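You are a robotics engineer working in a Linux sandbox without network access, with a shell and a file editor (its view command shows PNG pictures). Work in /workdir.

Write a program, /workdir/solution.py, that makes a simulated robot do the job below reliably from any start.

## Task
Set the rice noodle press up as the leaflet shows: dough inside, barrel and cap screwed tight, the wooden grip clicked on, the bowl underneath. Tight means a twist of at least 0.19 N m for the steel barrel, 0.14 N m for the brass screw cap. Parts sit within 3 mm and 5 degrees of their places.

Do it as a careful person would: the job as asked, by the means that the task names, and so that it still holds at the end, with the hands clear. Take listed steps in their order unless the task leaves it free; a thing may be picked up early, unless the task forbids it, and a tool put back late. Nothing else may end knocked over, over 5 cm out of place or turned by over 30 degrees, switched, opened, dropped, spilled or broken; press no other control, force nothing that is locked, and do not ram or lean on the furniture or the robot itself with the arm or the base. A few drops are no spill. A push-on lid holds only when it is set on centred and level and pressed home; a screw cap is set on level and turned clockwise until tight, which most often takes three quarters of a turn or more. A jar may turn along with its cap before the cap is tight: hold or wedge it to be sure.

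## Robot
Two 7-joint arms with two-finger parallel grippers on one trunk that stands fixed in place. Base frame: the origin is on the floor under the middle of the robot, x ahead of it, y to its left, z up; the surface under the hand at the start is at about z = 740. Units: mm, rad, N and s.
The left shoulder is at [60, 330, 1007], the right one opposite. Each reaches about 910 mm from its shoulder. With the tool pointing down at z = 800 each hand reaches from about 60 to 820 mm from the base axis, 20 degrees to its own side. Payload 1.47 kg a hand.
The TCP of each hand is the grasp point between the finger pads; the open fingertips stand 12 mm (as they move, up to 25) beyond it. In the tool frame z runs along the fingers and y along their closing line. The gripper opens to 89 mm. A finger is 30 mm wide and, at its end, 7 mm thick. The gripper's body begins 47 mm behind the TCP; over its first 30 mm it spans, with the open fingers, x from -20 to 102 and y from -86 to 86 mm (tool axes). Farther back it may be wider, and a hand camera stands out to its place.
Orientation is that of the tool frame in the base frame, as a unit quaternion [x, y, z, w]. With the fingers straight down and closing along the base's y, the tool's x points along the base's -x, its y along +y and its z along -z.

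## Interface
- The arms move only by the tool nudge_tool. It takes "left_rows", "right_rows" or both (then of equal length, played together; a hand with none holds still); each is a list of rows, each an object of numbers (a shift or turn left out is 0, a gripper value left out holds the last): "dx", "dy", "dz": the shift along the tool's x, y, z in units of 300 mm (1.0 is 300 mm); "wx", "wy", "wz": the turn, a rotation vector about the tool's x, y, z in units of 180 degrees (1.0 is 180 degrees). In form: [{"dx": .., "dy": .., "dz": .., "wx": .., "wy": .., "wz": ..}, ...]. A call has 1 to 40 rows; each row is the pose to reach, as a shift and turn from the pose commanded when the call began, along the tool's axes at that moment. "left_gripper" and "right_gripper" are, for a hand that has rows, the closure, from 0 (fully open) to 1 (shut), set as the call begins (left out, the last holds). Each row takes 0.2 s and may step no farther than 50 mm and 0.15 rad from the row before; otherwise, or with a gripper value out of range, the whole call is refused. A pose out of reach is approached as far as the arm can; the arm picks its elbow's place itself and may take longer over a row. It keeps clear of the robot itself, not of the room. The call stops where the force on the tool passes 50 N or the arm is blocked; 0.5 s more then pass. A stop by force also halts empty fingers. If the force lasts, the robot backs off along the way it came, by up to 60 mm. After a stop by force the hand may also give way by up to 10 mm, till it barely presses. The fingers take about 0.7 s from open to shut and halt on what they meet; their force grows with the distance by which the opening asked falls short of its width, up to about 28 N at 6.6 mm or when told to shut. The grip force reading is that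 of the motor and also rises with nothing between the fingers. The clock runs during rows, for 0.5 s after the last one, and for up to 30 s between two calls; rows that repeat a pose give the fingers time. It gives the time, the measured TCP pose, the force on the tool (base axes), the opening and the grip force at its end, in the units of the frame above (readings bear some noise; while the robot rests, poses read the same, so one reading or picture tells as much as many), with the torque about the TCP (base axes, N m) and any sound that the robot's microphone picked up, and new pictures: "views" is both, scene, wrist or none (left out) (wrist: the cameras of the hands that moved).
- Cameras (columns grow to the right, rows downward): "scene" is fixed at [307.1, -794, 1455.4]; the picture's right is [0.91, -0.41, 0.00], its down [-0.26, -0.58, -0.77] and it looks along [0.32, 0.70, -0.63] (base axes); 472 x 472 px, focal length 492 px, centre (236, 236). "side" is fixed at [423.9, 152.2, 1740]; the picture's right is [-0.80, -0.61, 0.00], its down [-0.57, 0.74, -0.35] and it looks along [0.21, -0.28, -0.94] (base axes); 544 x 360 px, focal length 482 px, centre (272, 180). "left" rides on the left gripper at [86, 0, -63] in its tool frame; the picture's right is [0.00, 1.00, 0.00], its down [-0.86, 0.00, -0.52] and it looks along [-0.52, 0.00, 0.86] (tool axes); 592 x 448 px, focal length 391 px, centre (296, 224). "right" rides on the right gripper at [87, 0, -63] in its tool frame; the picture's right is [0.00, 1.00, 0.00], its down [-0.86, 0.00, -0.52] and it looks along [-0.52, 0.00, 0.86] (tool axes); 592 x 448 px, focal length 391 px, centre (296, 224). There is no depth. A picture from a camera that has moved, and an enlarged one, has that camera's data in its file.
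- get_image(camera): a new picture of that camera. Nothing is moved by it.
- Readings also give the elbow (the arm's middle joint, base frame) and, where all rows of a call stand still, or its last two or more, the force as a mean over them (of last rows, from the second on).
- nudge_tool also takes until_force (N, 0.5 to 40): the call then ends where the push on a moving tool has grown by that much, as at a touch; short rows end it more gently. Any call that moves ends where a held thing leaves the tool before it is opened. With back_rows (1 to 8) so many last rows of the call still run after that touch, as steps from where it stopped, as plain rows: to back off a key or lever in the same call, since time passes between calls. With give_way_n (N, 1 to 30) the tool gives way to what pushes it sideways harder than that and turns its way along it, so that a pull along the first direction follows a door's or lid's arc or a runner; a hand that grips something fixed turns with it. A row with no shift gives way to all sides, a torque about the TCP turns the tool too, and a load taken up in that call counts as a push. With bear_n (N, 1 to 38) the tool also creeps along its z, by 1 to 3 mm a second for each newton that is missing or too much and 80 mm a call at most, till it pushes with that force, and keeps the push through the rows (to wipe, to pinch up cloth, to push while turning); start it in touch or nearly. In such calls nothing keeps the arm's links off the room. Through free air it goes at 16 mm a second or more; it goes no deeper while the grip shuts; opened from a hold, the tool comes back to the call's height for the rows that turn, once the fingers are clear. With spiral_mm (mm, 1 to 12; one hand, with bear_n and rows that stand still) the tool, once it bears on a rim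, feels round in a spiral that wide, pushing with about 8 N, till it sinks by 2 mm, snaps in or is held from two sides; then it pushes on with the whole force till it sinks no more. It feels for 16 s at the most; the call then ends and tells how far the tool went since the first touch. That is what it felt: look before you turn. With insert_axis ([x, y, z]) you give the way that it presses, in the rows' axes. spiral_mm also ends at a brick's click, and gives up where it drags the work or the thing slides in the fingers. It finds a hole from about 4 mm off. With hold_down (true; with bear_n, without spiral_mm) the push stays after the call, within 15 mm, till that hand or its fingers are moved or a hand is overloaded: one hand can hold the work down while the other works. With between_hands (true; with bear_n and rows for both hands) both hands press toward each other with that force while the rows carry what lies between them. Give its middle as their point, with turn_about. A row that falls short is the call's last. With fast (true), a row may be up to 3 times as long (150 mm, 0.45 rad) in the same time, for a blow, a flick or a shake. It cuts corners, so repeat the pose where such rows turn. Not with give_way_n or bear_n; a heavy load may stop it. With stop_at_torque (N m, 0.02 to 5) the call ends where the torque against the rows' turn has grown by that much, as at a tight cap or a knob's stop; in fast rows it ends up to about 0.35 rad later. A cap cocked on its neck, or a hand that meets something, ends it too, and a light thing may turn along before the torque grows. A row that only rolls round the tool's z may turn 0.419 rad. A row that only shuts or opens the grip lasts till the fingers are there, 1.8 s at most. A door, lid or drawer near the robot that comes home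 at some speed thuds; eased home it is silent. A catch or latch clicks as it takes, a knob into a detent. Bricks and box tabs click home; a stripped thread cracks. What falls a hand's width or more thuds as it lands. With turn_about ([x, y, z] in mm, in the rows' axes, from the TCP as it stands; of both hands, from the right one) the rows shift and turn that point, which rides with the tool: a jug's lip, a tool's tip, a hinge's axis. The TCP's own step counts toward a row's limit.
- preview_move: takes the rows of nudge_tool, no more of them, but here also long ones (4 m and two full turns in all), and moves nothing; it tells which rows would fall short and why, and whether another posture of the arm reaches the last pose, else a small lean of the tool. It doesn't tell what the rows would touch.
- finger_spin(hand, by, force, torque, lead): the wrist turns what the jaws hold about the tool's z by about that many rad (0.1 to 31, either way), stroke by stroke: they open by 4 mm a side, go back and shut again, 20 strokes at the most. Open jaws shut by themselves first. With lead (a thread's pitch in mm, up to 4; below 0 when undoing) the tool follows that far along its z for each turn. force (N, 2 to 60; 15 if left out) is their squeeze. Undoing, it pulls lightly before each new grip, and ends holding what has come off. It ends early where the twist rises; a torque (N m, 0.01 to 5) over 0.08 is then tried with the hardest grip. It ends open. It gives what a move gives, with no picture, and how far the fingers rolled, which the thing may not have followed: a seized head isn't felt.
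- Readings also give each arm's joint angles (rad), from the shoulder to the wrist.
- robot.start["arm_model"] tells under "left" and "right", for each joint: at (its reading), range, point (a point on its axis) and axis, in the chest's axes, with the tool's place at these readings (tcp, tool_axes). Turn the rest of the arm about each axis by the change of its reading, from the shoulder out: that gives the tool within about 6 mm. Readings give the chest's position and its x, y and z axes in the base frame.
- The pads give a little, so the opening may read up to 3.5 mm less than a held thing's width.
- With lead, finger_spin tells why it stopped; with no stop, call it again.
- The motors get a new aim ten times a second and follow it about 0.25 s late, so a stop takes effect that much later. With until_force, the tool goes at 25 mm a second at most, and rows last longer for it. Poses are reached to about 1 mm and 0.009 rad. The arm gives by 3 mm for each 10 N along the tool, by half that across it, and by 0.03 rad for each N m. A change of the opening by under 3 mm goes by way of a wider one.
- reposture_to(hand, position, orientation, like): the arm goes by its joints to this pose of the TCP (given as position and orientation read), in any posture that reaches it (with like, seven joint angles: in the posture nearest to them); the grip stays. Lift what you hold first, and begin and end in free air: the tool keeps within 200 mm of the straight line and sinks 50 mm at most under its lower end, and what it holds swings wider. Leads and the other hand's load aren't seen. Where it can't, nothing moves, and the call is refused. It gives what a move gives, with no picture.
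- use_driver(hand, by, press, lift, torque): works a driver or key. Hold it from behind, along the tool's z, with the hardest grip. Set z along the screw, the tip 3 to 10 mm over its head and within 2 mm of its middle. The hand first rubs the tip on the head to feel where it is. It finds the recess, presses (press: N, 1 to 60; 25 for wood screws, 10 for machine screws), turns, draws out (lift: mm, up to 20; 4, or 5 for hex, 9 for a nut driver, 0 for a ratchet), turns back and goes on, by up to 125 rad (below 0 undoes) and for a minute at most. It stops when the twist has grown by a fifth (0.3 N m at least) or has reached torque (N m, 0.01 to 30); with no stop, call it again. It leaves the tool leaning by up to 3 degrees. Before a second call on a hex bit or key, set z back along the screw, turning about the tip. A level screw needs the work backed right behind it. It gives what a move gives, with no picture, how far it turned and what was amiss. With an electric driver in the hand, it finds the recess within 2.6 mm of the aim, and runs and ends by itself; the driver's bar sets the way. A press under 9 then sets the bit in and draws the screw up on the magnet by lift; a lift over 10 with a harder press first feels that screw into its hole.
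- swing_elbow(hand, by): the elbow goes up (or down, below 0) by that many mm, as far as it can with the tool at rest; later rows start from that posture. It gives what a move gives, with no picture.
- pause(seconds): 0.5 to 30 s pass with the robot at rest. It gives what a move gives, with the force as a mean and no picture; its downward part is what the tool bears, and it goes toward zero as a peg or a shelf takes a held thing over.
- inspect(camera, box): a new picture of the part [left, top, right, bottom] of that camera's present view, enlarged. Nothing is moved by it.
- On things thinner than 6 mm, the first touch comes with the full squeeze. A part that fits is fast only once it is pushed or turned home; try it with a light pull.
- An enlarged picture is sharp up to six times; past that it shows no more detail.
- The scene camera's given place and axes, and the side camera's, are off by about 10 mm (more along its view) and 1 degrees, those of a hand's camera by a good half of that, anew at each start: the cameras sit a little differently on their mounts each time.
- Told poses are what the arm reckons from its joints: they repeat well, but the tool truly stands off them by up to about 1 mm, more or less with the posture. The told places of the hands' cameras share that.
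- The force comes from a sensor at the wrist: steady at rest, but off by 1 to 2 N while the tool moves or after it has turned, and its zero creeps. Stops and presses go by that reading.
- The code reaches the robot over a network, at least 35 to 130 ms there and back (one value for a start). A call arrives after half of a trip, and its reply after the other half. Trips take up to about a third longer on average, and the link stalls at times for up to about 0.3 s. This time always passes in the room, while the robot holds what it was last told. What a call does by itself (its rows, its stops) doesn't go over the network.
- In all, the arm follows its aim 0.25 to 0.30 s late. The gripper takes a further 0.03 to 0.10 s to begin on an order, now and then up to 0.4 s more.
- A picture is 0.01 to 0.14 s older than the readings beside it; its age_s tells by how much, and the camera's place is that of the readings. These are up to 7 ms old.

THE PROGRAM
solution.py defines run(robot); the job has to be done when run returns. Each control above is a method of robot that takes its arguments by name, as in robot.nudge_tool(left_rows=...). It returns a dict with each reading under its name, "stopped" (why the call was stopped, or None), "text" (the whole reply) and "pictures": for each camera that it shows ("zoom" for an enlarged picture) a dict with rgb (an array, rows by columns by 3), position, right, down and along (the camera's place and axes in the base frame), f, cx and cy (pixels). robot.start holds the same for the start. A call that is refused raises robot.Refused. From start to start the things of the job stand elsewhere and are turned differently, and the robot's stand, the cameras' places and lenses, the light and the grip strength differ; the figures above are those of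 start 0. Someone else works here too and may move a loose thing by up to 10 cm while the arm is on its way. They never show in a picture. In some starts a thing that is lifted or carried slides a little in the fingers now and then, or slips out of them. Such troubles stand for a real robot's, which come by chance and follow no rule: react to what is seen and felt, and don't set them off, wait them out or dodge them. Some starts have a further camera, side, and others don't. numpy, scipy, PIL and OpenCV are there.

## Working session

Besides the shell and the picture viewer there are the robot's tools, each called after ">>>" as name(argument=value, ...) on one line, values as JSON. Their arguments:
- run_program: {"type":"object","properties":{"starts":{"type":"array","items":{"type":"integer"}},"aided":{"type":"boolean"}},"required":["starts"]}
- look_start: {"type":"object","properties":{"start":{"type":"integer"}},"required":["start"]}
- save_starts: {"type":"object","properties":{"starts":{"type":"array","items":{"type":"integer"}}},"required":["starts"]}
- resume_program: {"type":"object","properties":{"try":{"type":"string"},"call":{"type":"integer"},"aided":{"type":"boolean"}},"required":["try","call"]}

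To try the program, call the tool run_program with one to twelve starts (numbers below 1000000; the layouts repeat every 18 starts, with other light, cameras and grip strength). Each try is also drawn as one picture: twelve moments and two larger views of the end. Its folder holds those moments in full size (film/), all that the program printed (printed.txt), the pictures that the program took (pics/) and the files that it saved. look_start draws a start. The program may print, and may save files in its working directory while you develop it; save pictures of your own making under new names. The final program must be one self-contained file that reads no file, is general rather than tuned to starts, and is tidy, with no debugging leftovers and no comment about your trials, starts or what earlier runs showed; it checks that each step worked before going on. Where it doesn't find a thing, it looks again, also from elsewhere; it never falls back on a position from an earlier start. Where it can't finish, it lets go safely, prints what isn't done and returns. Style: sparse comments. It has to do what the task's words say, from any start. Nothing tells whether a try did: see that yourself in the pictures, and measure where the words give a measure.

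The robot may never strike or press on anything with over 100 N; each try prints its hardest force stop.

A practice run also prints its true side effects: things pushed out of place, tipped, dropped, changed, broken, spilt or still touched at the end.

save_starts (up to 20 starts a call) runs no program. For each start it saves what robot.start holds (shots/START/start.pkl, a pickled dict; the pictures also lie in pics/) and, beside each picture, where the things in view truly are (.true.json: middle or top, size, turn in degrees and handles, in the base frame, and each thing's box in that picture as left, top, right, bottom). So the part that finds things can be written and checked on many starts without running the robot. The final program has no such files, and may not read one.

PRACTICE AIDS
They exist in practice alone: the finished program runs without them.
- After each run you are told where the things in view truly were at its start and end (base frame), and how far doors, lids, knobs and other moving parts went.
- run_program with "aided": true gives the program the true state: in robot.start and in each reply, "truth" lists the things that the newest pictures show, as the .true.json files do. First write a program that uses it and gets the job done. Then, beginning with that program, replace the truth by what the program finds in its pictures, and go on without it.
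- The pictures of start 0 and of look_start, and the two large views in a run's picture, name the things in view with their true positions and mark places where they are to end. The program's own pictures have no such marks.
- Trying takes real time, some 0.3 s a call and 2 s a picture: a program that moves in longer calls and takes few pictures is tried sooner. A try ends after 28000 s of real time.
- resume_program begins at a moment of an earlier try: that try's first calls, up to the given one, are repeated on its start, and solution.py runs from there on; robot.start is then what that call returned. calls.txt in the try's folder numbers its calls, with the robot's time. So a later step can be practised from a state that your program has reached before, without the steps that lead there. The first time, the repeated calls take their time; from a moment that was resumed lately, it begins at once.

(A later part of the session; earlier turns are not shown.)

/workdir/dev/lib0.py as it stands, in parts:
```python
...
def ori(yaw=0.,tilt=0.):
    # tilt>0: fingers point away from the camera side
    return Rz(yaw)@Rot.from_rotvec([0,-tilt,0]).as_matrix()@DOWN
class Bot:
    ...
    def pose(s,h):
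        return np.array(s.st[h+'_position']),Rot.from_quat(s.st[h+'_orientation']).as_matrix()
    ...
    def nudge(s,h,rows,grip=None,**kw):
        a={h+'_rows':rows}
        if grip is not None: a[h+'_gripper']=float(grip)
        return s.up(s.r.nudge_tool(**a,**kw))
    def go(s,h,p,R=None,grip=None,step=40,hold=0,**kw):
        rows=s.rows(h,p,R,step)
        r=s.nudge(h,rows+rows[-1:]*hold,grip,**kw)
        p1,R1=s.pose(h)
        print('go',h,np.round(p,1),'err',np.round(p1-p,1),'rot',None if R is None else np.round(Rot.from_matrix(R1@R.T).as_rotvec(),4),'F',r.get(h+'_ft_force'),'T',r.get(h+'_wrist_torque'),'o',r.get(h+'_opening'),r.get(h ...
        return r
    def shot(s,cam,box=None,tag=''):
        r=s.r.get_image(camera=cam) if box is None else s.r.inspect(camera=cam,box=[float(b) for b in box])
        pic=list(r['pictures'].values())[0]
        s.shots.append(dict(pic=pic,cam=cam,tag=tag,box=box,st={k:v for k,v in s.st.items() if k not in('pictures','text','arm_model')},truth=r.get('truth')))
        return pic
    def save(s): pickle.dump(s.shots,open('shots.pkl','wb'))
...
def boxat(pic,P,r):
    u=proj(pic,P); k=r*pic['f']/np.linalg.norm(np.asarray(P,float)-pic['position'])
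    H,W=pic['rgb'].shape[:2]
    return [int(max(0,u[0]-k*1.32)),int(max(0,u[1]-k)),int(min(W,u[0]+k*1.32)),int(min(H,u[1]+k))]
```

```bash
cd /workdir; cat > dev/ba1.py <<'EOF'
import pickle, numpy as np, cv2, sys
from scipy.optimize import least_squares
from scipy.ndimage import map_coordinates, gaussian_filter1d
from scipy.spatial.transform import Rotation as Rot
np.set_printoptions(suppress=True,linewidth=150)
S=pickle.load(open('runs/004_start0/shots.pkl','rb'))
V=[s['pic'] for s in S if s['cam']=='right']
def Rz(a): return Rot.from_rotvec([0,0,a]).as_matrix()
def cam(p,x):
    c=np.array(p['position']);R=np.array([p['right'],p['down'],p['along']]).T
    return c+R@x[0:3],R@Rot.from_rotvec(x[3:6]).as_matrix()
def proj(p,x,P):
    c,R=cam(p,x);d=(P-c)@R
    n=d[:,:2]/d[:,2:]
    n=n*(1+x[6]+x[7]*(n**2).sum(1,keepdims=True))
    return np.array([p['cx'],p['cy']])-0.5+p['f']*n
names='cx cy yaw hw hl zt zb rh zo ro ri'.split()
def model(g,c):
    cx,cy,yaw,hw,hl,zt,zb,rh,zo,ro,ri=g
    P=[];N=[];K=[]
    cl=Rz(-yaw)@(c-[cx,cy,0])
    for ax,sg in((0,1),(0,-1),(1,1),(1,-1)):
        h=(hw,hl)[ax];l=(hl,hw)[ax]
        z=zb if sg*cl[ax]>h else zt
        for t in np.linspace(-.93,.93,(40,18)[ax]):
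            p=[0,0,z];p[ax]=sg*h;p[1-ax]=t*l;n=[0,0,0];n[1-ax]=1;P.append(p);N.append(n);q=[0,0,0];q[ax]=sg;K.append(q)
    for a in np.linspace(0,2*np.pi,40,endpoint=False):
        e=np.array([np.cos(a),np.sin(a),0]);z=zb if e@cl<rh else zt
        P.append(e*rh+[0,0,z]);N.append([-e[1],e[0],0]);K.append(-e)
    R=Rz(yaw)
    return np.array(P)@R.T+[cx,cy,0],np.array(N,float)@R.T,np.array(K,float)@R.T
def feat(p):
    if 'g' not in p:
        im=p['rgb'].astype(float);p['g']=im[...,0]-im[...,1]*0.9
    return p['g']
def measure(x,w):
    M=[]
    for p in V:
        c,R=cam(p,x);P,T,O=model(x[8:],c)
        u=proj(p,x,P);t=proj(p,x,P+T*.1)-u;t/=np.linalg.norm(t,axis=1)[:,None];n=np.c_[t[:,1],-t[:,0]]
        n*=np.sign(((proj(p,x,P+O*.1)-u)*n).sum(1))[:,None]
        ww=w*p['f']/391+2
        s=np.arange(-ww,ww+.01,.25);U=u[:,None]+s[None,:,None]*n[:,None]
        pr=sum(map_coordinates(feat(p),[U[...,1]+k*t[:,1:],U[...,0]+k*t[:,:1]],order=1) for k in(-1,0,1))/3
        d=gaussian_filter1d(pr,3,axis=1,order=1)*4
        i=d.argmax(1);H,W=feat(p).shape
        ok=(d.max(1)>3)&(i>2)&(i<len(s)-3)&(U.min((1,2))>1)&(U[...,0].max(1)<W-2)&(U[...,1].max(1)<H-2)&(pr[:,0]<-5)&(pr[:,-1]>8)
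        M.append((ok,u+s[i][:,None]*n,n,c))
    return M
def res(x,M,sep=False):
    r=[]
    for p,(ok,u,n,c) in zip(V,M):
        P,_,_=model(x[8:],c);r.append((((proj(p,x,P)-u)*n).sum(1))[ok]*391/p['f'])
    return r if sep else np.r_[np.concatenate(r),x[:3]/50,x[3:6],x[6:8]*W0,(x[16:]-x0[16:])]
for W0 in (1e4,0):
  x0=x=np.array([6.25,8.5,1.86,.01,.0035,.002,0,0,650,-100.5,0,33,82,822,812,15,830,25,22])
  for w in(8,4,2,2):
    M=measure(x,w);x=least_squares(res,x,args=(M,),loss='soft_l1',f_scale=.3).x
  print(x[:8].round(4),dict(zip(names,x[8:].round(3).tolist())))
  print([ (len(r),round(float(np.sqrt(np.mean(r**2))),2)) for r in res(x,M,True)])
np.save('dev/x0.npy',x)
EOF
python3 dev/ba1.py
```

```text
[ 6.8847  7.022   0.3987  0.0071  0.0015  0.0013  0.     -0.    ] {'cx': 650.141, 'cy': -100.516, 'yaw': -0.003, 'hw': 33.88, 'hl': 82.821, 'zt': 824.863, 'zb': 815.403, 'rh': 15.012, 'zo': 830.0, 'ro': 25.0, 'ri': 22.0}
[(128, 0.49), (70, 0.61), (127, 0.32), (73, 0.36), (143, 0.45), (68, 0.46), (119, 0.56), (66, 0.52), (116, 0.56), (66, 0.7), (116, 1.1), (55, 0.35), (94, 0.24), (49, 0.36), (102, 0.46), (63, 0.4), (92, 0.2), (37, 0.16), (91, 0.3), (53, 0.25)]
[ 6.8896  6.9893 -0.0762  0.0069  0.0015  0.0012  0.0025 -0.0023] {'cx': 650.15, 'cy': -100.518, 'yaw': -0.003, 'hw': 33.881, 'hl': 82.819, 'zt': 824.873, 'zb': 815.431, 'rh': 15.011, 'zo': 830.0, 'ro': 25.0, 'ri': 22.0}
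[(128, 0.5), (70, 0.61), (127, 0.33), (72, 0.36), (143, 0.45), (68, 0.45), (119, 0.55), (66, 0.53), (116, 0.55), (66, 0.7), (116, 1.08), (55, 0.36), (96, 0.24), (49, 0.36), (102, 0.46), (63, 0.4), (92, 0.2), (38, 0.15), (91, 0.29), (53, 0.24)]
```

```bash
cd /workdir; cat > /tmp/e.py <<'EOF'
def look(b,h,P,yaw,elev,dist):
    # camera looks at P from elevation elev
    R=ori(yaw,np.radians(90-elev-31))
    al=R@np.array([-.517,0,.856]); c=np.array(P)-al*dist
    b.go(h,c-R@np.array([86.5,0,-63.3]),R,hold=2)
def run(robot):
    b=Bot(robot); h='right'
    T={t['name'].split()[-1]:np.array(t['centre']) for t in robot.start['truth']}
    b.go('left',[380,330,1080],ori())
    for i in range(3):
        b.nudge('left',[{}]); print(b.pose('left')[0],b.st['left_orientation'])
    b.go(h,[500,-150,1000],ori(-0.3))
    for i in range(4):
        b.nudge(h,[{}]); print(b.pose(h)[0],b.st['right_orientation'],b.st['t'])
    for n,P,yaw,el,d,r in [('stand',[650,-100,800],0,35,330,100),('barrel',T['barrel'],0,25,270,58),('cap',T['cap'],-0.3,30,280,30),('bowl',T['bowl'],-0.3,22,330,50),('plunger',T['plunger'],0.5,28,300,52),('grip',T['grip'],0.9,40,330,26),('dough',T['dough'],0.6,28,300,30),('disc',T['disc'],0.6,28,330,22)]:
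        p,_=b.pose(h); b.go(h,[p[0],p[1],max(p[2],920)])
        R=ori(yaw,np.radians(90-el-31)); al=R@np.array([-.517,0,.856]); q=np.array(P)-al*d-R@np.array([86.5,0,-63.3])
        b.go(h,[q[0],q[1],max(q[2],920)],R)
        look(b,h,P,yaw,el,d)
        pic=b.shot(h,tag=n)
        Rc=np.array([pic['right'],pic['down'],pic['along']]).T
        b.shot(h,boxat(pic,np.array(P)-Rc@np.array([6.9,7,0]),r),tag=n)
    p,_=b.pose(h); b.go(h,[p[0],p[1],1000])
    b.go(h,[450,-200,1000],ori(0))
    for yaw,g in((0,0),(-np.pi/2,0),(-np.pi/2,0.55),(-np.pi/2,1),(-np.pi,1)):
        b.go(h,[450,-200,1000],ori(yaw),grip=g,hold=4)
        if yaw==0:
            R=ori(-np.pi/2,np.radians(59)); al=R@np.array([-.517,0,.856]); q=np.array([450,-200,1100])-al*450-R@np.array([86.5,0,-63.3])
            b.go('left',q,R,hold=2)
        b.shot('left',tag='hand'); b.shot(h,tag='fingers')
    b.save()
EOF
cat dev/lib0.py /tmp/e.py > solution.py
```

```text
(no output)
```

>>> run_program(starts=[0], aided=true)

```text
start 0: the program ran to its end; ended at 60 s after 67 calls; force stops 0; side effects: none; picture: runs/005_start0/film.png
truly, at the start (base frame, mm): brass noodle disc middle [627.0, 175.0, 748.0], turned 116.0 degrees; roll of rice dough middle [578.0, 65.0, 762.0], turned -31.0 degrees; press plunger middle [763.0, -221.0, 782.0], turned 112.0 degrees; blue-rimmed rice bowl middle [719.0, -451.0, 763.0], turned 0.0 degrees; steel barrel middle [540.0, -122.0, 787.0], turned 165.0 degrees; brass screw cap middle [577.0, -393.0, 750.0], turned -145.0 degrees; wooden palm grip middle [780.0, -91.0, 759.0], turned 36.0 degrees; blue dough plate middle [684.0, 141.0, 742.0], turned -64.0 degrees
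truly, at the end (base frame, mm): brass noodle disc middle [627.0, 175.0, 748.0], turned 116.0 degrees; roll of rice dough middle [578.0, 65.0, 762.0], turned -31.0 degrees; press plunger middle [763.0, -221.0, 782.0], turned 112.0 degrees; blue-rimmed rice bowl middle [719.0, -451.0, 763.0], turned 0.0 degrees; steel barrel middle [540.0, -122.0, 787.0], turned 165.0 degrees; brass screw cap middle [577.0, -393.0, 750.0], turned -145.0 degrees; wooden palm grip middle [780.0, -91.0, 759.0], turned 36.0 degrees
0. ] err [-1.1 -0.8 -0.6] rot [-0.0019 -0.0043  0.0037] F [0.4, 1.3, 0.0] T [-0.15, 0.06, -0.06] o 88.7 0.0 q [2.307, -1.468, -1.283, 2.424, -1.752, 1.395, -2.11] None t 35.6
go right [447.2 -24.5 892.5] err [-0.   0.4  0.5] rot [ 0.002   0.0035 -0.0028] F [0.1, 1.4, 0.2] T [-0.2, 0.02, -0.08] o 88.7 0.1 q [2.304, -1.491, -1.354, 2.436, -1.815, 1.365, -2.091] None t 36.9
go right [447.2 -24.1 920. ] err [-0.2 -0.6 -0.1] rot None F [0.2, 1.4, 0.2] T [-0.2, 0.04, -0.1] o 88.7 0.0 q [2.307, -1.457, -1.285, 2.416, -1.74, 1.386, -2.105] None t 37.9
go right [474.3  70.6 920. ] err [ 0.2  0.5 -0.8] rot [-0.0069  0.0007  0.0007] F [-0.1, 1.2, 0.7] T [-0.19, 0.03, -0.08] o 88.7 0.1 q [2.66, -1.407, -1.368, 2.115, -1.798, 1.398, -2.061] None t 39.1
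go right [474.3  70.6 892.6] err [-0.3  0.2  0.8] rot [ 0.0049 -0.0048  0.0038] F [-0.2, 1.4, -0.4] T [-0.17, -0.05, -0.1] o 88.7 0.1 q [2.646, -1.424, -1.428, 2.145, -1.854, 1.347, -2.037] None t 40.4
go right [ 474.    70.8 1000. ] err [-0.3 -0.3 -0.3] rot None F [0.2, 1.2, -0.2] T [-0.15, 0.01, -0.08] o 88.7 0.0 q [2.683, -1.328, -1.216, 2.032, -1.66, 1.484, -2.117] None t 41.8
go right [ 450 -200 1000] err [0.9 0.3 0.7] rot [0.004 0.    0.   ] F [0.0, -0.1, -0.4] T [0.0, 0.0, -0.01] o 88.7 0.1 q [2.178, -1.382, -1.018, 2.053, -1.119, 1.948, -1.911] None t 43.8
go right [ 450 -200 1000] err [ 0.5 -0.2 -0.9] rot [-0.002  0.002  0.002] F [0.5, 0.1, -0.3] T [-0.02, 0.08, -0.01] o 88.7 0.2 q [2.176, -1.382, -1.021, 2.054, -1.119, 1.95, -1.911] None t 45.5
go left [ 450.   151.2 1140.5] err [-13.5  32.5 -10.9] rot [0.1518 0.1534 0.2741] F [-3.5, -1.5, -1.6] T [-0.04, -0.38, 0.58] o 88.7 0.1 q [2.3, -2.023, -0.522, 2.19, -1.215, 1.805, -3.056] None t 48.5
go right [ 450 -200 1000] err [0.  0.3 0.4] rot [-0.0028  0.0028  0.0057] F [0.0, -0.5, 1.7] T [0.08, 0.0, 0.0] o 88.7 0.0 q [2.025, -1.126, -1.108, 2.079, -0.953, 1.717, -0.463] None t 52.5
go right [ 450 -200 1000] err [-0.3  0.  -0.5] rot [ 0.0057  0.     -0.0057] F [-0.2, -0.2, 1.2] T [0.04, -0.02, -0.01] o 39.6 0.1 q [2.025, -1.143, -1.105, 2.086, -0.962, 1.719, -0.447] None t 54.3
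go right [ 450 -200 1000] err [-0.1  0.1  0.6] rot [-0.0071 -0.0042  0.0028] F [-0.2, -0.6, 1.3] T [0.09, -0.02, -0.01] o 0.0 22.2 q [2.03, -1.134, -1.103, 2.082, -0.965, 1.726, -0.452] None t 56.2
go right [ 450 -200 1000] err [ 0.4 -0.5 -0.5] rot [ 0.002  0.002 -0.002] F [-0.4, -0.9, 1.9] T [0.14, -0.07, -0.01] o 0.0 23.0 q [1.838, -0.826, -1.148, 2.117, -0.737, 1.475, 0.941] None t 60.2
```

```bash
cd /workdir; head -14 runs/005_start0/printed.txt | cut -c1-130; cat > dev/ortho.py <<'EOF'
import pickle, numpy as np, cv2
from scipy.spatial.transform import Rotation as Rot
from PIL import Image, ImageDraw
def cam(p,x):
    c=np.array(p['position']);R=np.array([p['right'],p['down'],p['along']]).T
    return c+R@x[0:3],R@Rot.from_rotvec(x[3:6]).as_matrix()
def proj(p,x,P):
    c,R=cam(p,x);d=(P-c)@R
    return np.array([p['cx'],p['cy']])-0.5+p['f']*d[...,:2]/d[...,2:]
def plane(p,x,O,e1,e2,a,b,s,grid=10):
    A,B=np.meshgrid(np.arange(a[0],a[1],1/s),np.arange(b[1],b[0],-1/s))
    u=proj(p,x,np.array(O)+A[...,None]*np.array(e1)+B[...,None]*np.array(e2)).astype(np.float32)
    im=cv2.remap(p['rgb'],u[...,0],u[...,1],cv2.INTER_CUBIC)
    im=(255*(im/255)**0.7).astype(np.uint8)
    I=Image.fromarray(im);d=ImageDraw.Draw(I,'RGBA')
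    for v in range(int(np.ceil(a[0]/grid))*grid,int(a[1]),grid):
        d.line([((v-a[0])*s,0),((v-a[0])*s,I.height)],fill=(0,255,255,70));d.text(((v-a[0])*s+1,0),str(v),fill=(255,255,0))
    for v in range(int(np.ceil(b[0]/grid))*grid,int(b[1]),grid):
        d.line([(0,(b[1]-v)*s),(I.width,(b[1]-v)*s)],fill=(0,255,255,70));d.text((0,(b[1]-v)*s),str(v),fill=(255,255,0))
    return I
def sheet(ims,W=1500):
    x=y=h=0;pos=[]
    for i in ims:
        if x+i.width>W: x=0;y+=h;h=0
        pos.append((x,y));x+=i.width+4;h=max(h,i.height+4)
    M=Image.new('RGB',(W,y+h))
    for i,p in zip(ims,pos): M.paste(i,p)
    return M
EOF
cat > /tmp/o.py <<'EOF'
import sys; sys.path.insert(0,'dev')
from ortho import *
S=pickle.load(open('runs/005_start0/shots.pkl','rb'));x=np.array([6.8847,7.022,0.3987,0.0071,0.0015,0.0013])
T={t['name'].split()[-1]:t for s in S for t in (s['truth'] or [])}
ims=[]
for s in S:
    if s['box'] is None or s['tag'] not in T: continue
    t=T[s['tag']];p=s['pic'];O=np.r_[t['centre'][:2],740];d=O-p['position'];d[2]=0;d/=np.linalg.norm(d);e=np.array([d[1],-d[0],0])
    r=t['size'][0]/2+6;H=t['size'][2]
    sc={'barrel':5,'bowl':5,'plunger':5}.get(s['tag'],7)
    ims.append(plane(p,x,O,e,[0,0,1],(-r,r),(-r*.55,H+r*.5),sc))
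    print(s['tag'],np.degrees(np.arctan2(p['position'][2]-740-H/2,np.linalg.norm((O-p['position'])[:2]))))
sheet(ims).save('view/a.png')
EOF
python3 /tmp/o.py
```

```text
go left [ 380  330 1080] err [-0.6  0.4 -0.4] rot [-0.002  0.     0.   ] F [0.1, 0.1, -0.5] T [-0.02, 0.02, 0.01] o 88.7 0.0 q [0.
[ 379.7  329.9 1079.7] [0.0, 1.0, 0.0, 0.0]
[ 379.7  329.9 1079.7] [0.0, 1.0, 0.0, 0.0]
[ 379.7  329.9 1079.7] [0.0, 1.0, 0.0, 0.0]
go right [ 500 -150 1000] err [ 0.4 -0.4 -0.1] rot [-0.002   0.0003 -0.001 ] F [-0.1, 0.2, 0.2] T [-0.03, -0.04, 0.0] o 88.7 0.1 q
[ 500.3 -149.9 1000. ] [0.15, 0.989, 0.001, 0.001] 7.0
[ 500.3 -149.9 1000.1] [0.15, 0.989, 0.001, 0.001] 7.9
[ 500.3 -149.9 1000. ] [0.15, 0.989, 0.001, 0.001] 8.7
[ 500.3 -149.9 1000.1] [0.15, 0.989, 0.001, 0.001] 9.6
go right [ 500.3 -149.9 1000.1] err [0. 0. 0.] rot None F [-0.3, -0.1, 0.2] T [0.02, -0.06, -0.01] o 88.7 0.0 q [1.548, -0.005, -1
go right [ 484. -100.  966.] err [-0.2 -0.4 -0. ] rot [-0.0004 -0.0022  0.002 ] F [0.1, 1.2, 0.5] T [-0.16, 0.03, -0.08] o 88.7 0.
go right [ 484. -100.  966.] err [-0.2 -0.3 -0. ] rot [ 0.     -0.0022  0.    ] F [0.2, 1.0, 0.6] T [-0.14, 0.06, -0.06] o 88.7 0.
go right [ 483.8 -100.3  966. ] err [0. 0. 0.] rot None F [0.1, 1.1, 0.3] T [-0.16, 0.02, -0.07] o 88.7 0.0 q [1.508, -0.272, -0.9
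go right [ 402.1 -122.   920. ] err [0.5 0.4 0.7] rot [-0.0006  0.0093  0.0019] F [0.3, 0.8, -0.2] T [-0.11, 0.0, -0.08] o 88.7 0.
barrel 24.632416540090347
cap 30.03986008881695
bowl 21.787372661771016
plunger 27.75235276865817
grip 33.17507198384928
dough 27.925699358752322
disc 27.929218100824585
```

View /workdir/view/a.png

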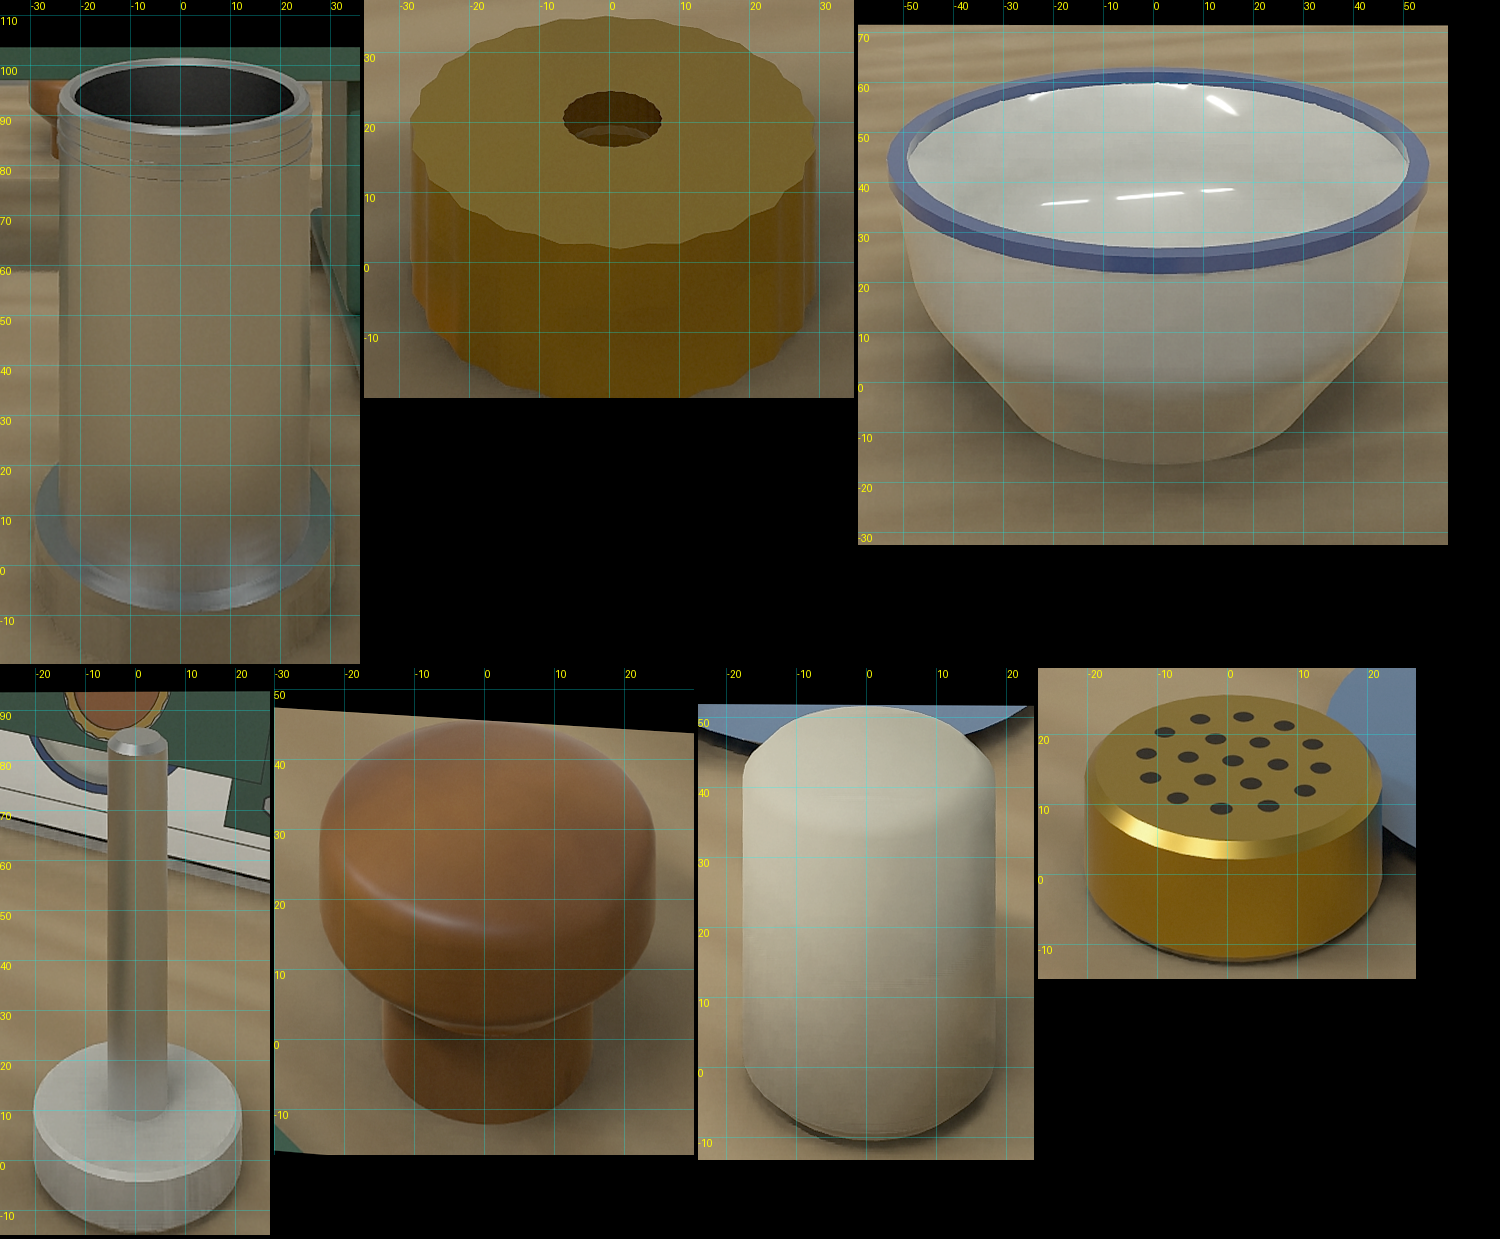

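```bash
cd /workdir; cat > /tmp/o.py <<'EOF'
import sys; sys.path.insert(0,'dev')
from ortho import *
S=pickle.load(open('runs/005_start0/shots.pkl','rb'));x=np.array([6.8847,7.022,0.3987,0.0071,0.0015,0.0013])
S4=pickle.load(open('runs/004_start0/shots.pkl','rb'))
ims=[]
s=[s for s in S if s['tag']=='stand'][1]
ims.append(plane(s['pic'],x,[650.1-24,-100.5,740],[0,-1,0],[0,0,1],(-115,115),(-25,105),3.6))
ims.append(plane(S4[19]['pic'],x,[650.1,-100.5,740],[0,-1,0],[0,0,1],(-32,32),(70,110),9))
ims.append(plane(S4[8]['pic'],x,[650.1,-100.5,747],[0,-1,0],[1,0,0],(-110,0),(-65,65),3.5))
ims.append(plane(S4[6]['pic'],x,[650.1,-100.5,747],[0,-1,0],[1,0,0],(-110,-40),(-65,65),3.5))
ims.append(plane(S4[15]['pic'],x,[650.1,-100.5,833],[0,-1,0],[1,0,0],(-30,30),(-30,30),7.5))
sheet(ims).save('view/a.png')
ims=[]
for s in S:
    if s['tag']!='hand': continue
    p=np.array(s['st']['right_position']);
    ims.append(plane(s['pic'],np.zeros(6),p,[-1,0,0],[0,0,1],(-140,140),(-40,290),1.75,20))
sheet(ims).save('view/b.png')
EOF
python3 /tmp/o.py
```

```text
(no output)
```

View /workdir/view/a.png

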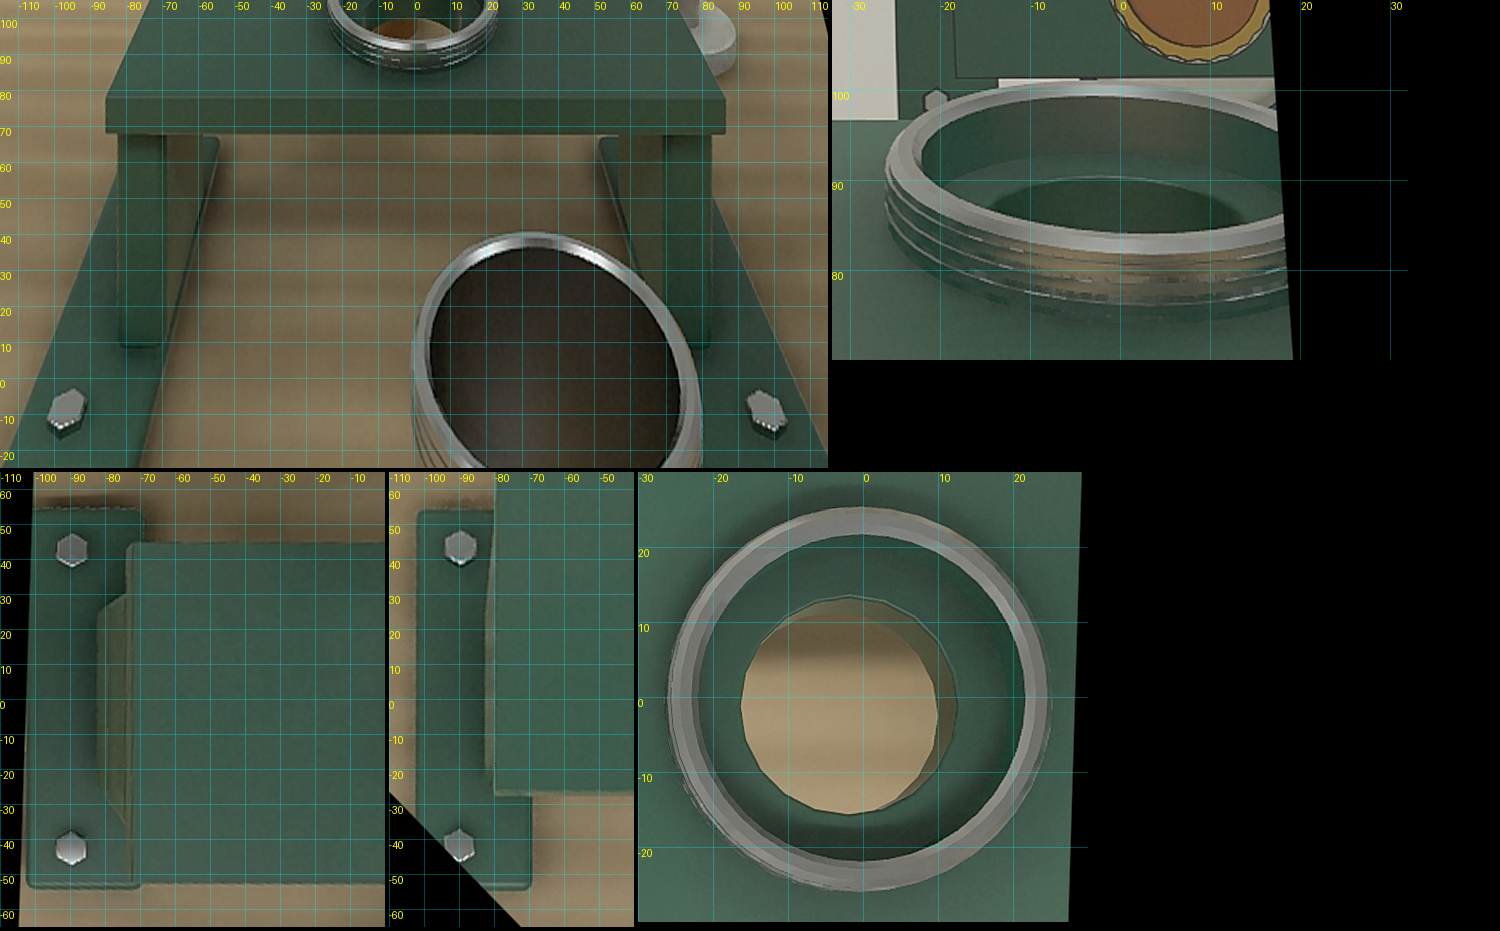

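View /workdir/view/b.png

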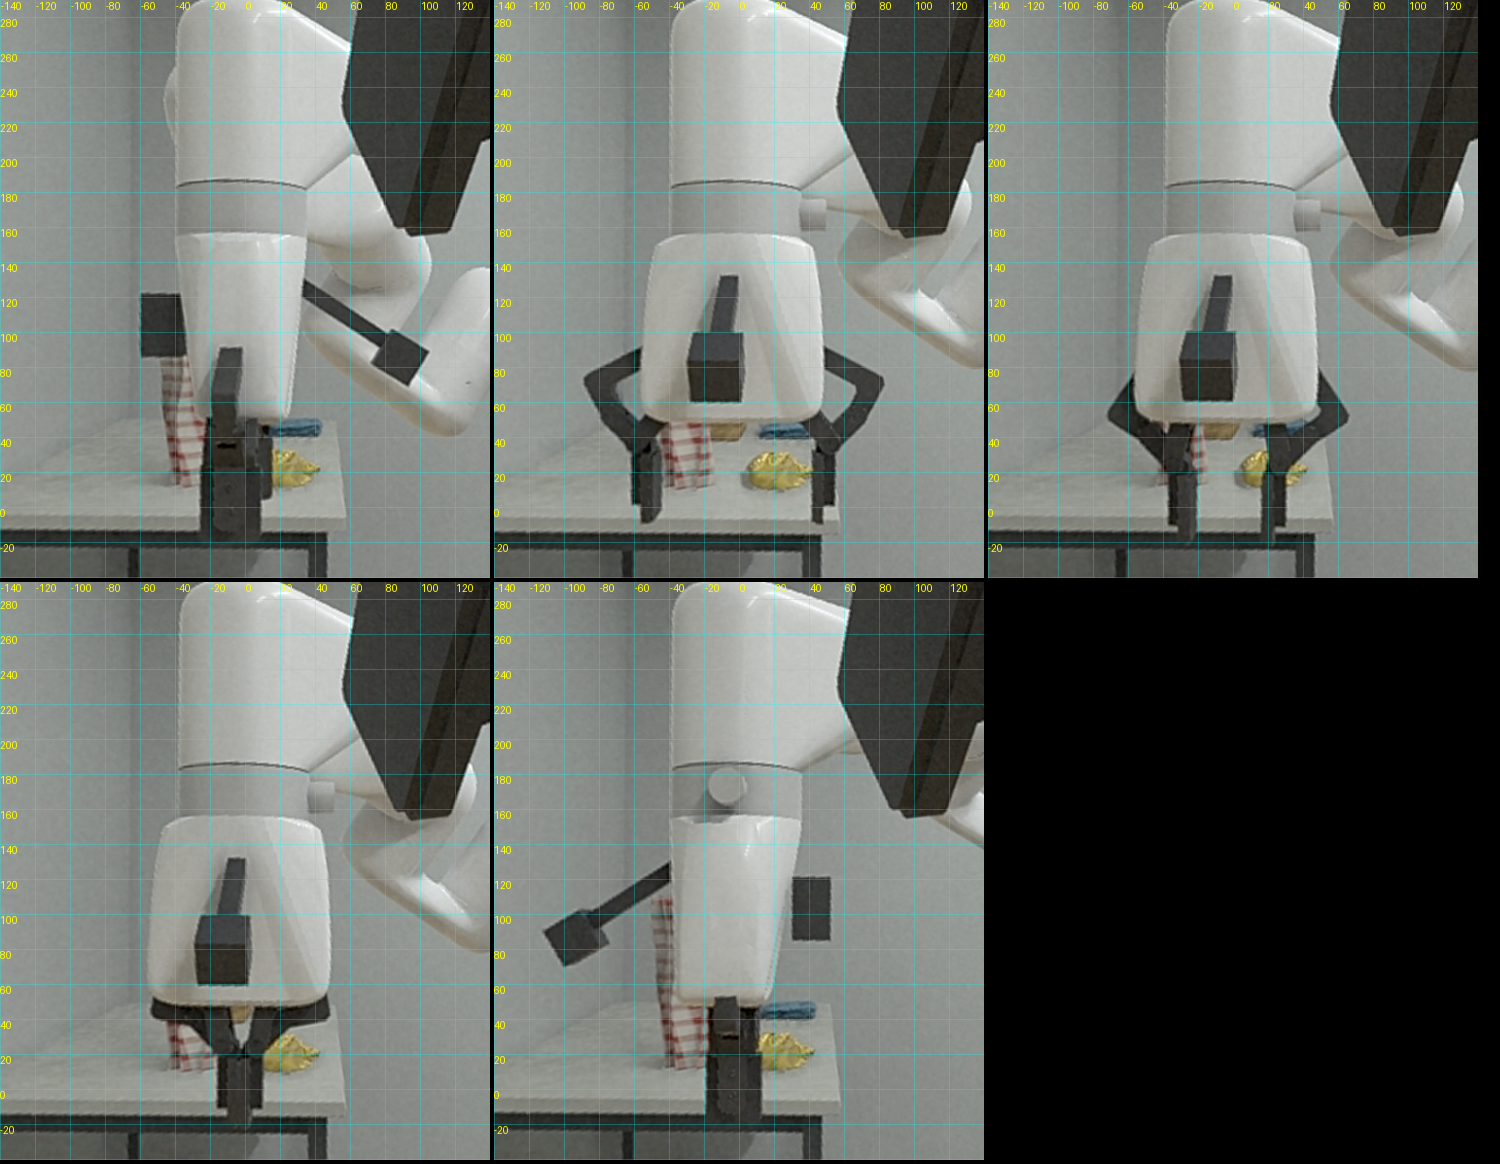

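```bash
cd /workdir; cat > dev/lib1.py <<'EOF'
import numpy as np, pickle, math
from scipy.spatial.transform import Rotation as Rot
np.set_printoptions(suppress=True,linewidth=200)
def Rz(a): return Rot.from_rotvec([0,0,a]).as_matrix()
def ori(yaw=0.,tilt=0.): return Rz(yaw)@Rot.from_rotvec([0,-tilt,0]).as_matrix()@np.diag([1.,-1,-1])
def tip(w): return 12+math.sqrt(55**2-(35.465-(88.7-w)/2)**2)-42.04
def clo(w): return float(np.clip(1-w/88.7,0,1))
Z=np.array([0,0,1.])
class Arm:
    def __init__(s,bot,h):
        s.b=bot;s.h=h;s.sg=1 if h=='left' else -1;s.S=np.array([60,330*s.sg,1007.]);s.sync();s.yaw=-s.sg*np.pi;s.tilt=0
    def meas(s): return np.array(s.b.st[s.h+'_position']),Rot.from_quat(s.b.st[s.h+'_orientation']).as_matrix()
    def sync(s): s.p,s.R=s.meas()
    def az(s,p): return math.atan2(p[1]-s.S[1],p[0]-s.S[0])
    def show(s,tag,r,p=None,R=None):
        h=s.h;p1,R1=s.meas()
        ex=[l for l in r['text'].split('\n') if not l.startswith(('left','right','chest','t:'))]
        print(f"{r.get('t')} {h[0]} {tag}",np.round(p1,1),'' if p is None else f"e{np.round(p1-p,1)} {np.round(1000*Rot.from_matrix(R1@R.T).as_rotvec())}",'F',r.get(h+'_ft_force'),'T',r.get(h+'_wrist_torque'),'o',r.get(h+'_opening'),r.get(h+'_gripper_force'),ex or '')
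    def play(s,poses,grip=None,tag='',**kw):
        rows=[dict(zip(('dx','dy','dz','wx','wy','wz'),map(float,np.r_[s.R.T@(p-s.p)/300,Rot.from_matrix(s.R.T@R).as_rotvec()/np.pi]))) for p,R in poses]
        a={s.h+'_rows':rows}
        if grip is not None: a[s.h+'_gripper']=clo(grip)
        r=s.b.r.nudge_tool(**a,**kw);s.b.st.update(r)
        s.p,s.R=poses[-1]
        if tag is not None: s.show(tag,r,s.p,s.R)
        if r['stopped'] or 'bear_n' in kw or 'give_way_n' in kw or np.linalg.norm(s.meas()[0]-s.p)>4: s.sync()
        return r
    def go(s,p,yaw=None,tilt=None,step=40,hold=0,**kw):
        p=np.array(p,float);yaw=s.yaw if yaw is None else yaw;tilt=s.tilt if tilt is None else tilt
        n=max(1,math.ceil(np.linalg.norm(p-s.p)/step),math.ceil(math.hypot(yaw-s.yaw,tilt-s.tilt)/.13))
        P=[(s.p+(p-s.p)*k/n,ori(s.yaw+(yaw-s.yaw)*k/n,s.tilt+(tilt-s.tilt)*k/n)) for k in range(1,n+1)]
        s.yaw,s.tilt=yaw,tilt;P+=P[-1:]*hold
        m=20 if n>20 and step>20 else 40
        for i in range(0,len(P),m): r=s.play(P[i:i+m],**kw)
        return r
    def grip(s,w,tag='grip'): return s.play([(s.p,s.R)],grip=w,tag=tag)
class Bot:
    def __init__(s,robot):
        s.r=robot; s.st=dict(robot.start); s.shots=[]; s.L=Arm(s,'left'); s.R=Arm(s,'right')
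    def shot(s,cam,box=None,tag=''):
        r=s.r.get_image(camera=cam) if box is None else s.r.inspect(camera=cam,box=[float(b) for b in box])
        pic=list(r['pictures'].values())[0]
        s.shots.append(dict(pic=pic,cam=cam,tag=tag,box=box,st={k:v for k,v in s.st.items() if k not in('pictures','text','arm_model')},truth=r.get('truth')))
        return r
    def truth(s,cam,tag=''):
        return {t['name'].split()[-1]:t for t in s.shot(cam,tag=tag).get('truth',[])}
    def save(s): pickle.dump(s.shots,open('shots.pkl','wb'))
EOF
cat > /tmp/e.py <<'EOF'
C=np.array([650.1,-100.5])
def pick(b,a,n,T,h,w,yaw,tilt,top=960):
    c=np.array(T[n]['centre']);G=np.r_[c[:2],T[n]['foot_top_z'][0]+h];R=ori(yaw,tilt);p=G-R[:,2]*tip(w)
    a.go([*a.p[:2],max(top,a.p[2])],tag=None); a.go([*p[:2],top],yaw,tilt,grip=w+16,tag=None)
    a.go(p+Z*70,hold=1,tag=None);b.shot(a.h,tag='hover '+n)
    a.go(p,step=15,hold=1,tag='down '+n);a.grip(0)
    a.go(p+Z*60,step=20,tag='lift');a.go([*p[:2],top],tag=None)
def over(b,a,n,h,w,z,yaw,tilt,top=960):
    R=ori(yaw,tilt);p=np.r_[C,z+h]-R[:,2]*tip(w)
    a.go([*p[:2],max(top,p[2])],yaw,tilt,tag=None);a.go(p,step=15,hold=1,tag='over');t=b.truth(a.h,'held '+n).get(n);print('   ',t and (t['centre'],t['tilt']));return p
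def rep(b,a,n):
    t=b.truth(a.h,'after '+n).get(n);print('   =>',t)
def run(robot):
    b=Bot(robot);T={t['name'].split()[-1]:t for t in robot.start['truth']}
    try:
        a=b.R;L=b.L;az=a.az(C)
        L.go([350,480,1080],-1.5,tag=None)
        a.go([450,-250,950],0.3,tag=None)
        print(robot.preview_move(right_rows=[{'dx':1.0}])['text'])
        for w in (88.7,42,0):
            a.go([450,-250,775],grip=w,hold=3,tag=None);a.go([450,-250,745],step=2,until_force=3,tag='touch %s'%w)
        a.go([450,-250,900],grip=88.7)
        for k in range(4):
            a.play([(a.p+[450,-250,900]-a.meas()[0],a.R)],tag='corr')
        # stage the grip and plunger
        for n,h,w,to in(('grip',19,48,[480,-260]),('plunger',55,12,[520,-330])):
            c=T[n]['centre'];pick(b,a,n,T,h,w,a.az(c),.26)
            p=np.r_[to,740+h]-a.R[:,2]*tip(w);a.go([*p[:2],960],tag=None);a.go(p+Z*6,step=20,tag=None);a.go(p-Z*4,step=1,until_force=3,tag='set');a.grip(w+16);a.go(a.p+Z*90,tag=None)
            T[n]=b.truth('right')[n];print(T[n])
        c=T['disc']['centre'];pick(b,a,'disc',T,5,42,a.az(c),.26)
        p=over(b,a,'disc',5,42,838,az,.26);a.go(p-Z*14,step=1,until_force=4,tag='in');a.grip(56);a.go(a.p+Z*60,tag=None);rep(b,a,'disc')
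        pick(b,a,'barrel',T,62,50,az,0)
        p=over(b,a,'barrel',62,50,846,az,0);a.go(p-Z*24,step=1,until_force=5,tag='in');rep(b,a,'barrel')
        for k in range(3):
            r=robot.finger_spin(hand='right',by=6.0,force=25,torque=0.3,lead=2.0);b.st.update(r);a.show('spin',r);a.sync();rep(b,a,'barrel')
            if k==0: print(r['text'])
    finally: b.save()
EOF
cat dev/lib1.py /tmp/e.py > solution.py
```

```text
(no output)
```

>>> run_program(starts=[0], aided=true)

```text
start 0: the program ran to its end; ended at 180 s after 77 calls; force stops 0; side effects: none; picture: runs/006_start0/film.png
truly, at the start (base frame, mm): brass noodle disc middle [627.0, 175.0, 748.0], turned 116.0 degrees; roll of rice dough middle [578.0, 65.0, 762.0], turned -31.0 degrees; press plunger middle [763.0, -221.0, 782.0], turned 112.0 degrees; blue-rimmed rice bowl middle [719.0, -451.0, 763.0], turned 0.0 degrees; steel barrel middle [540.0, -122.0, 787.0], turned 165.0 degrees; brass screw cap middle [577.0, -393.0, 750.0], turned -145.0 degrees; wooden palm grip middle [780.0, -91.0, 759.0], turned 36.0 degrees; blue dough plate middle [684.0, 141.0, 742.0], turned -64.0 degrees
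truly, at the end (base frame, mm): brass noodle disc middle [650.0, -99.0, 833.0], turned 98.0 degrees; roll of rice dough middle [578.0, 65.0, 762.0], turned -31.0 degrees; press plunger middle [521.0, -330.0, 782.0], turned 112.0 degrees; blue-rimmed rice bowl middle [719.0, -451.0, 763.0], turned 0.0 degrees; steel barrel middle [650.0, -100.0, 873.0], turned 169.0 degrees; brass screw cap middle [577.0, -393.0, 750.0], turned -145.0 degrees; wooden palm grip middle [480.0, -260.0, 759.0], turned 36.0 degrees; blue dough plate middle [684.0, 140.0, 742.0], turned -66.0 degrees; leaflet middle [964.0, -45.0, 873.0], turned -89.0 degrees
 2.  0. -5.] F [0.2, 0.1, -0.7] T [-0.05, -0.02, 0.0] o 49.1 27.8 
100.7 r lift [ 540.  -121.2  884.5] e[ 0.   0.8 -0. ] [ 0.  0. -3.] F [-0.1, -0.1, -3.1] T [0.01, 0.0, 0.0] o 49.1 27.8 
104.2 r over [ 650.1 -100.4  930.3] e[ 0.   0.1 -0.2] [ 0.  0. -5.] F [0.2, 0.5, -2.7] T [-0.07, 0.03, 0.0] o 49.1 28.3 
    ([650.0, -100.0, 893.0], 0)
108.5 r in [650.4 -99.8 916.9] e[ 0.3  0.7 10.4] [ 0. -2. -5.] F [0.4, -0.2, -1.5] T [0.1, -0.04, 0.0] o 49.1 27.9 ["stopped in row 18 (right hand): the force on the tool changed by as much as was asked; the commanded pose now lies on the row's line, as far along as the tool got"]
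   => {'name': 'steel barrel', 'centre': [650.0, -100.0, 879.0], 'size': [60.0, 60.0, 95.0], 'yaw': 165.0, 'tilt': 0, 'foot_top_z': [832.0, 927.0]}
128.7 r spin [ 650.6 -100.   914.5]  F [0.1, 0.0, -1.7] T [-0.02, 0.01, -0.01] o 74.0 0.0 ['fingers rolled: 6.004', 'strokes: 3']
   => {'name': 'steel barrel', 'centre': [650.0, -100.0, 876.0], 'size': [60.0, 60.0, 95.0], 'yaw': -178.0, 'tilt': 0, 'foot_top_z': [829.0, 924.0]}
t: 128.7
left_position: [350.0, 479.7, 1079.8]
left_orientation: [0.731, -0.682, 0.0, 0.0]
left_ft_force: [3.1, 1.0, -0.1]
left_mean force: [3.01, 1.35, 0.16]
left_wrist_torque: [-0.07, 0.47, -0.12]
left_opening: 88.7
left_gripper_force: 0.0
left_joint angles: [0.257, -0.623, -0.52, 2.185, -0.295, 1.515, -1.663]
left_elbow: [-63.0, 389.0, 1271.9]
right_position: [650.6, -100.0, 914.5]
right_orientation: [-0.32, 0.947, 0.0, 0.003]
right_ft_force: [0.1, 0.0, -1.7]
right_mean force: [0.03, 0.18, -1.57]
right_wrist_torque: [-0.02, 0.01, -0.01]
right_opening: 74.0
right_gripper_force: 0.0
right_joint angles: [0.833, 0.71, -0.684, 1.337, 0.45, 1.244, 2.62]
right_elbow: [234.0, -187.8, 1203.0]
chest position: [-0.1, -0.0, 1006.9]
chest axes: [[1.0, 0.0, 0.0], [0.0, 1.0, 0.0], [0.0, 0.0, 1.0]]
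fingers rolled: 6.004
strokes: 3
157.5 r spin [ 649.7 -100.5  912.9]  F [0.6, 0.2, -1.1] T [-0.03, 0.09, -0.01] o 73.6 0.0 ['fingers rolled: 6.004', 'strokes: 3']
   => {'name': 'steel barrel', 'centre': [650.0, -100.0, 873.0], 'size': [60.0, 60.0, 95.0], 'yaw': -161.0, 'tilt': 0, 'foot_top_z': [826.0, 921.0]}
179.8 r spin [ 649.3 -100.5  913.3]  F [0.2, -0.3, 0.0] T [0.05, 0.02, -0.01] o 73.6 0.0 ['fingers rolled: 0.349', 'strokes: 2', 'stopped: the twist at the wrist rose to the torque asked for']
   => {'name': 'steel barrel', 'centre': [650.0, -100.0, 873.0], 'size': [60.0, 60.0, 95.0], 'yaw': 169.0, 'tilt': 0, 'foot_top_z': [826.0, 921.0]}
```

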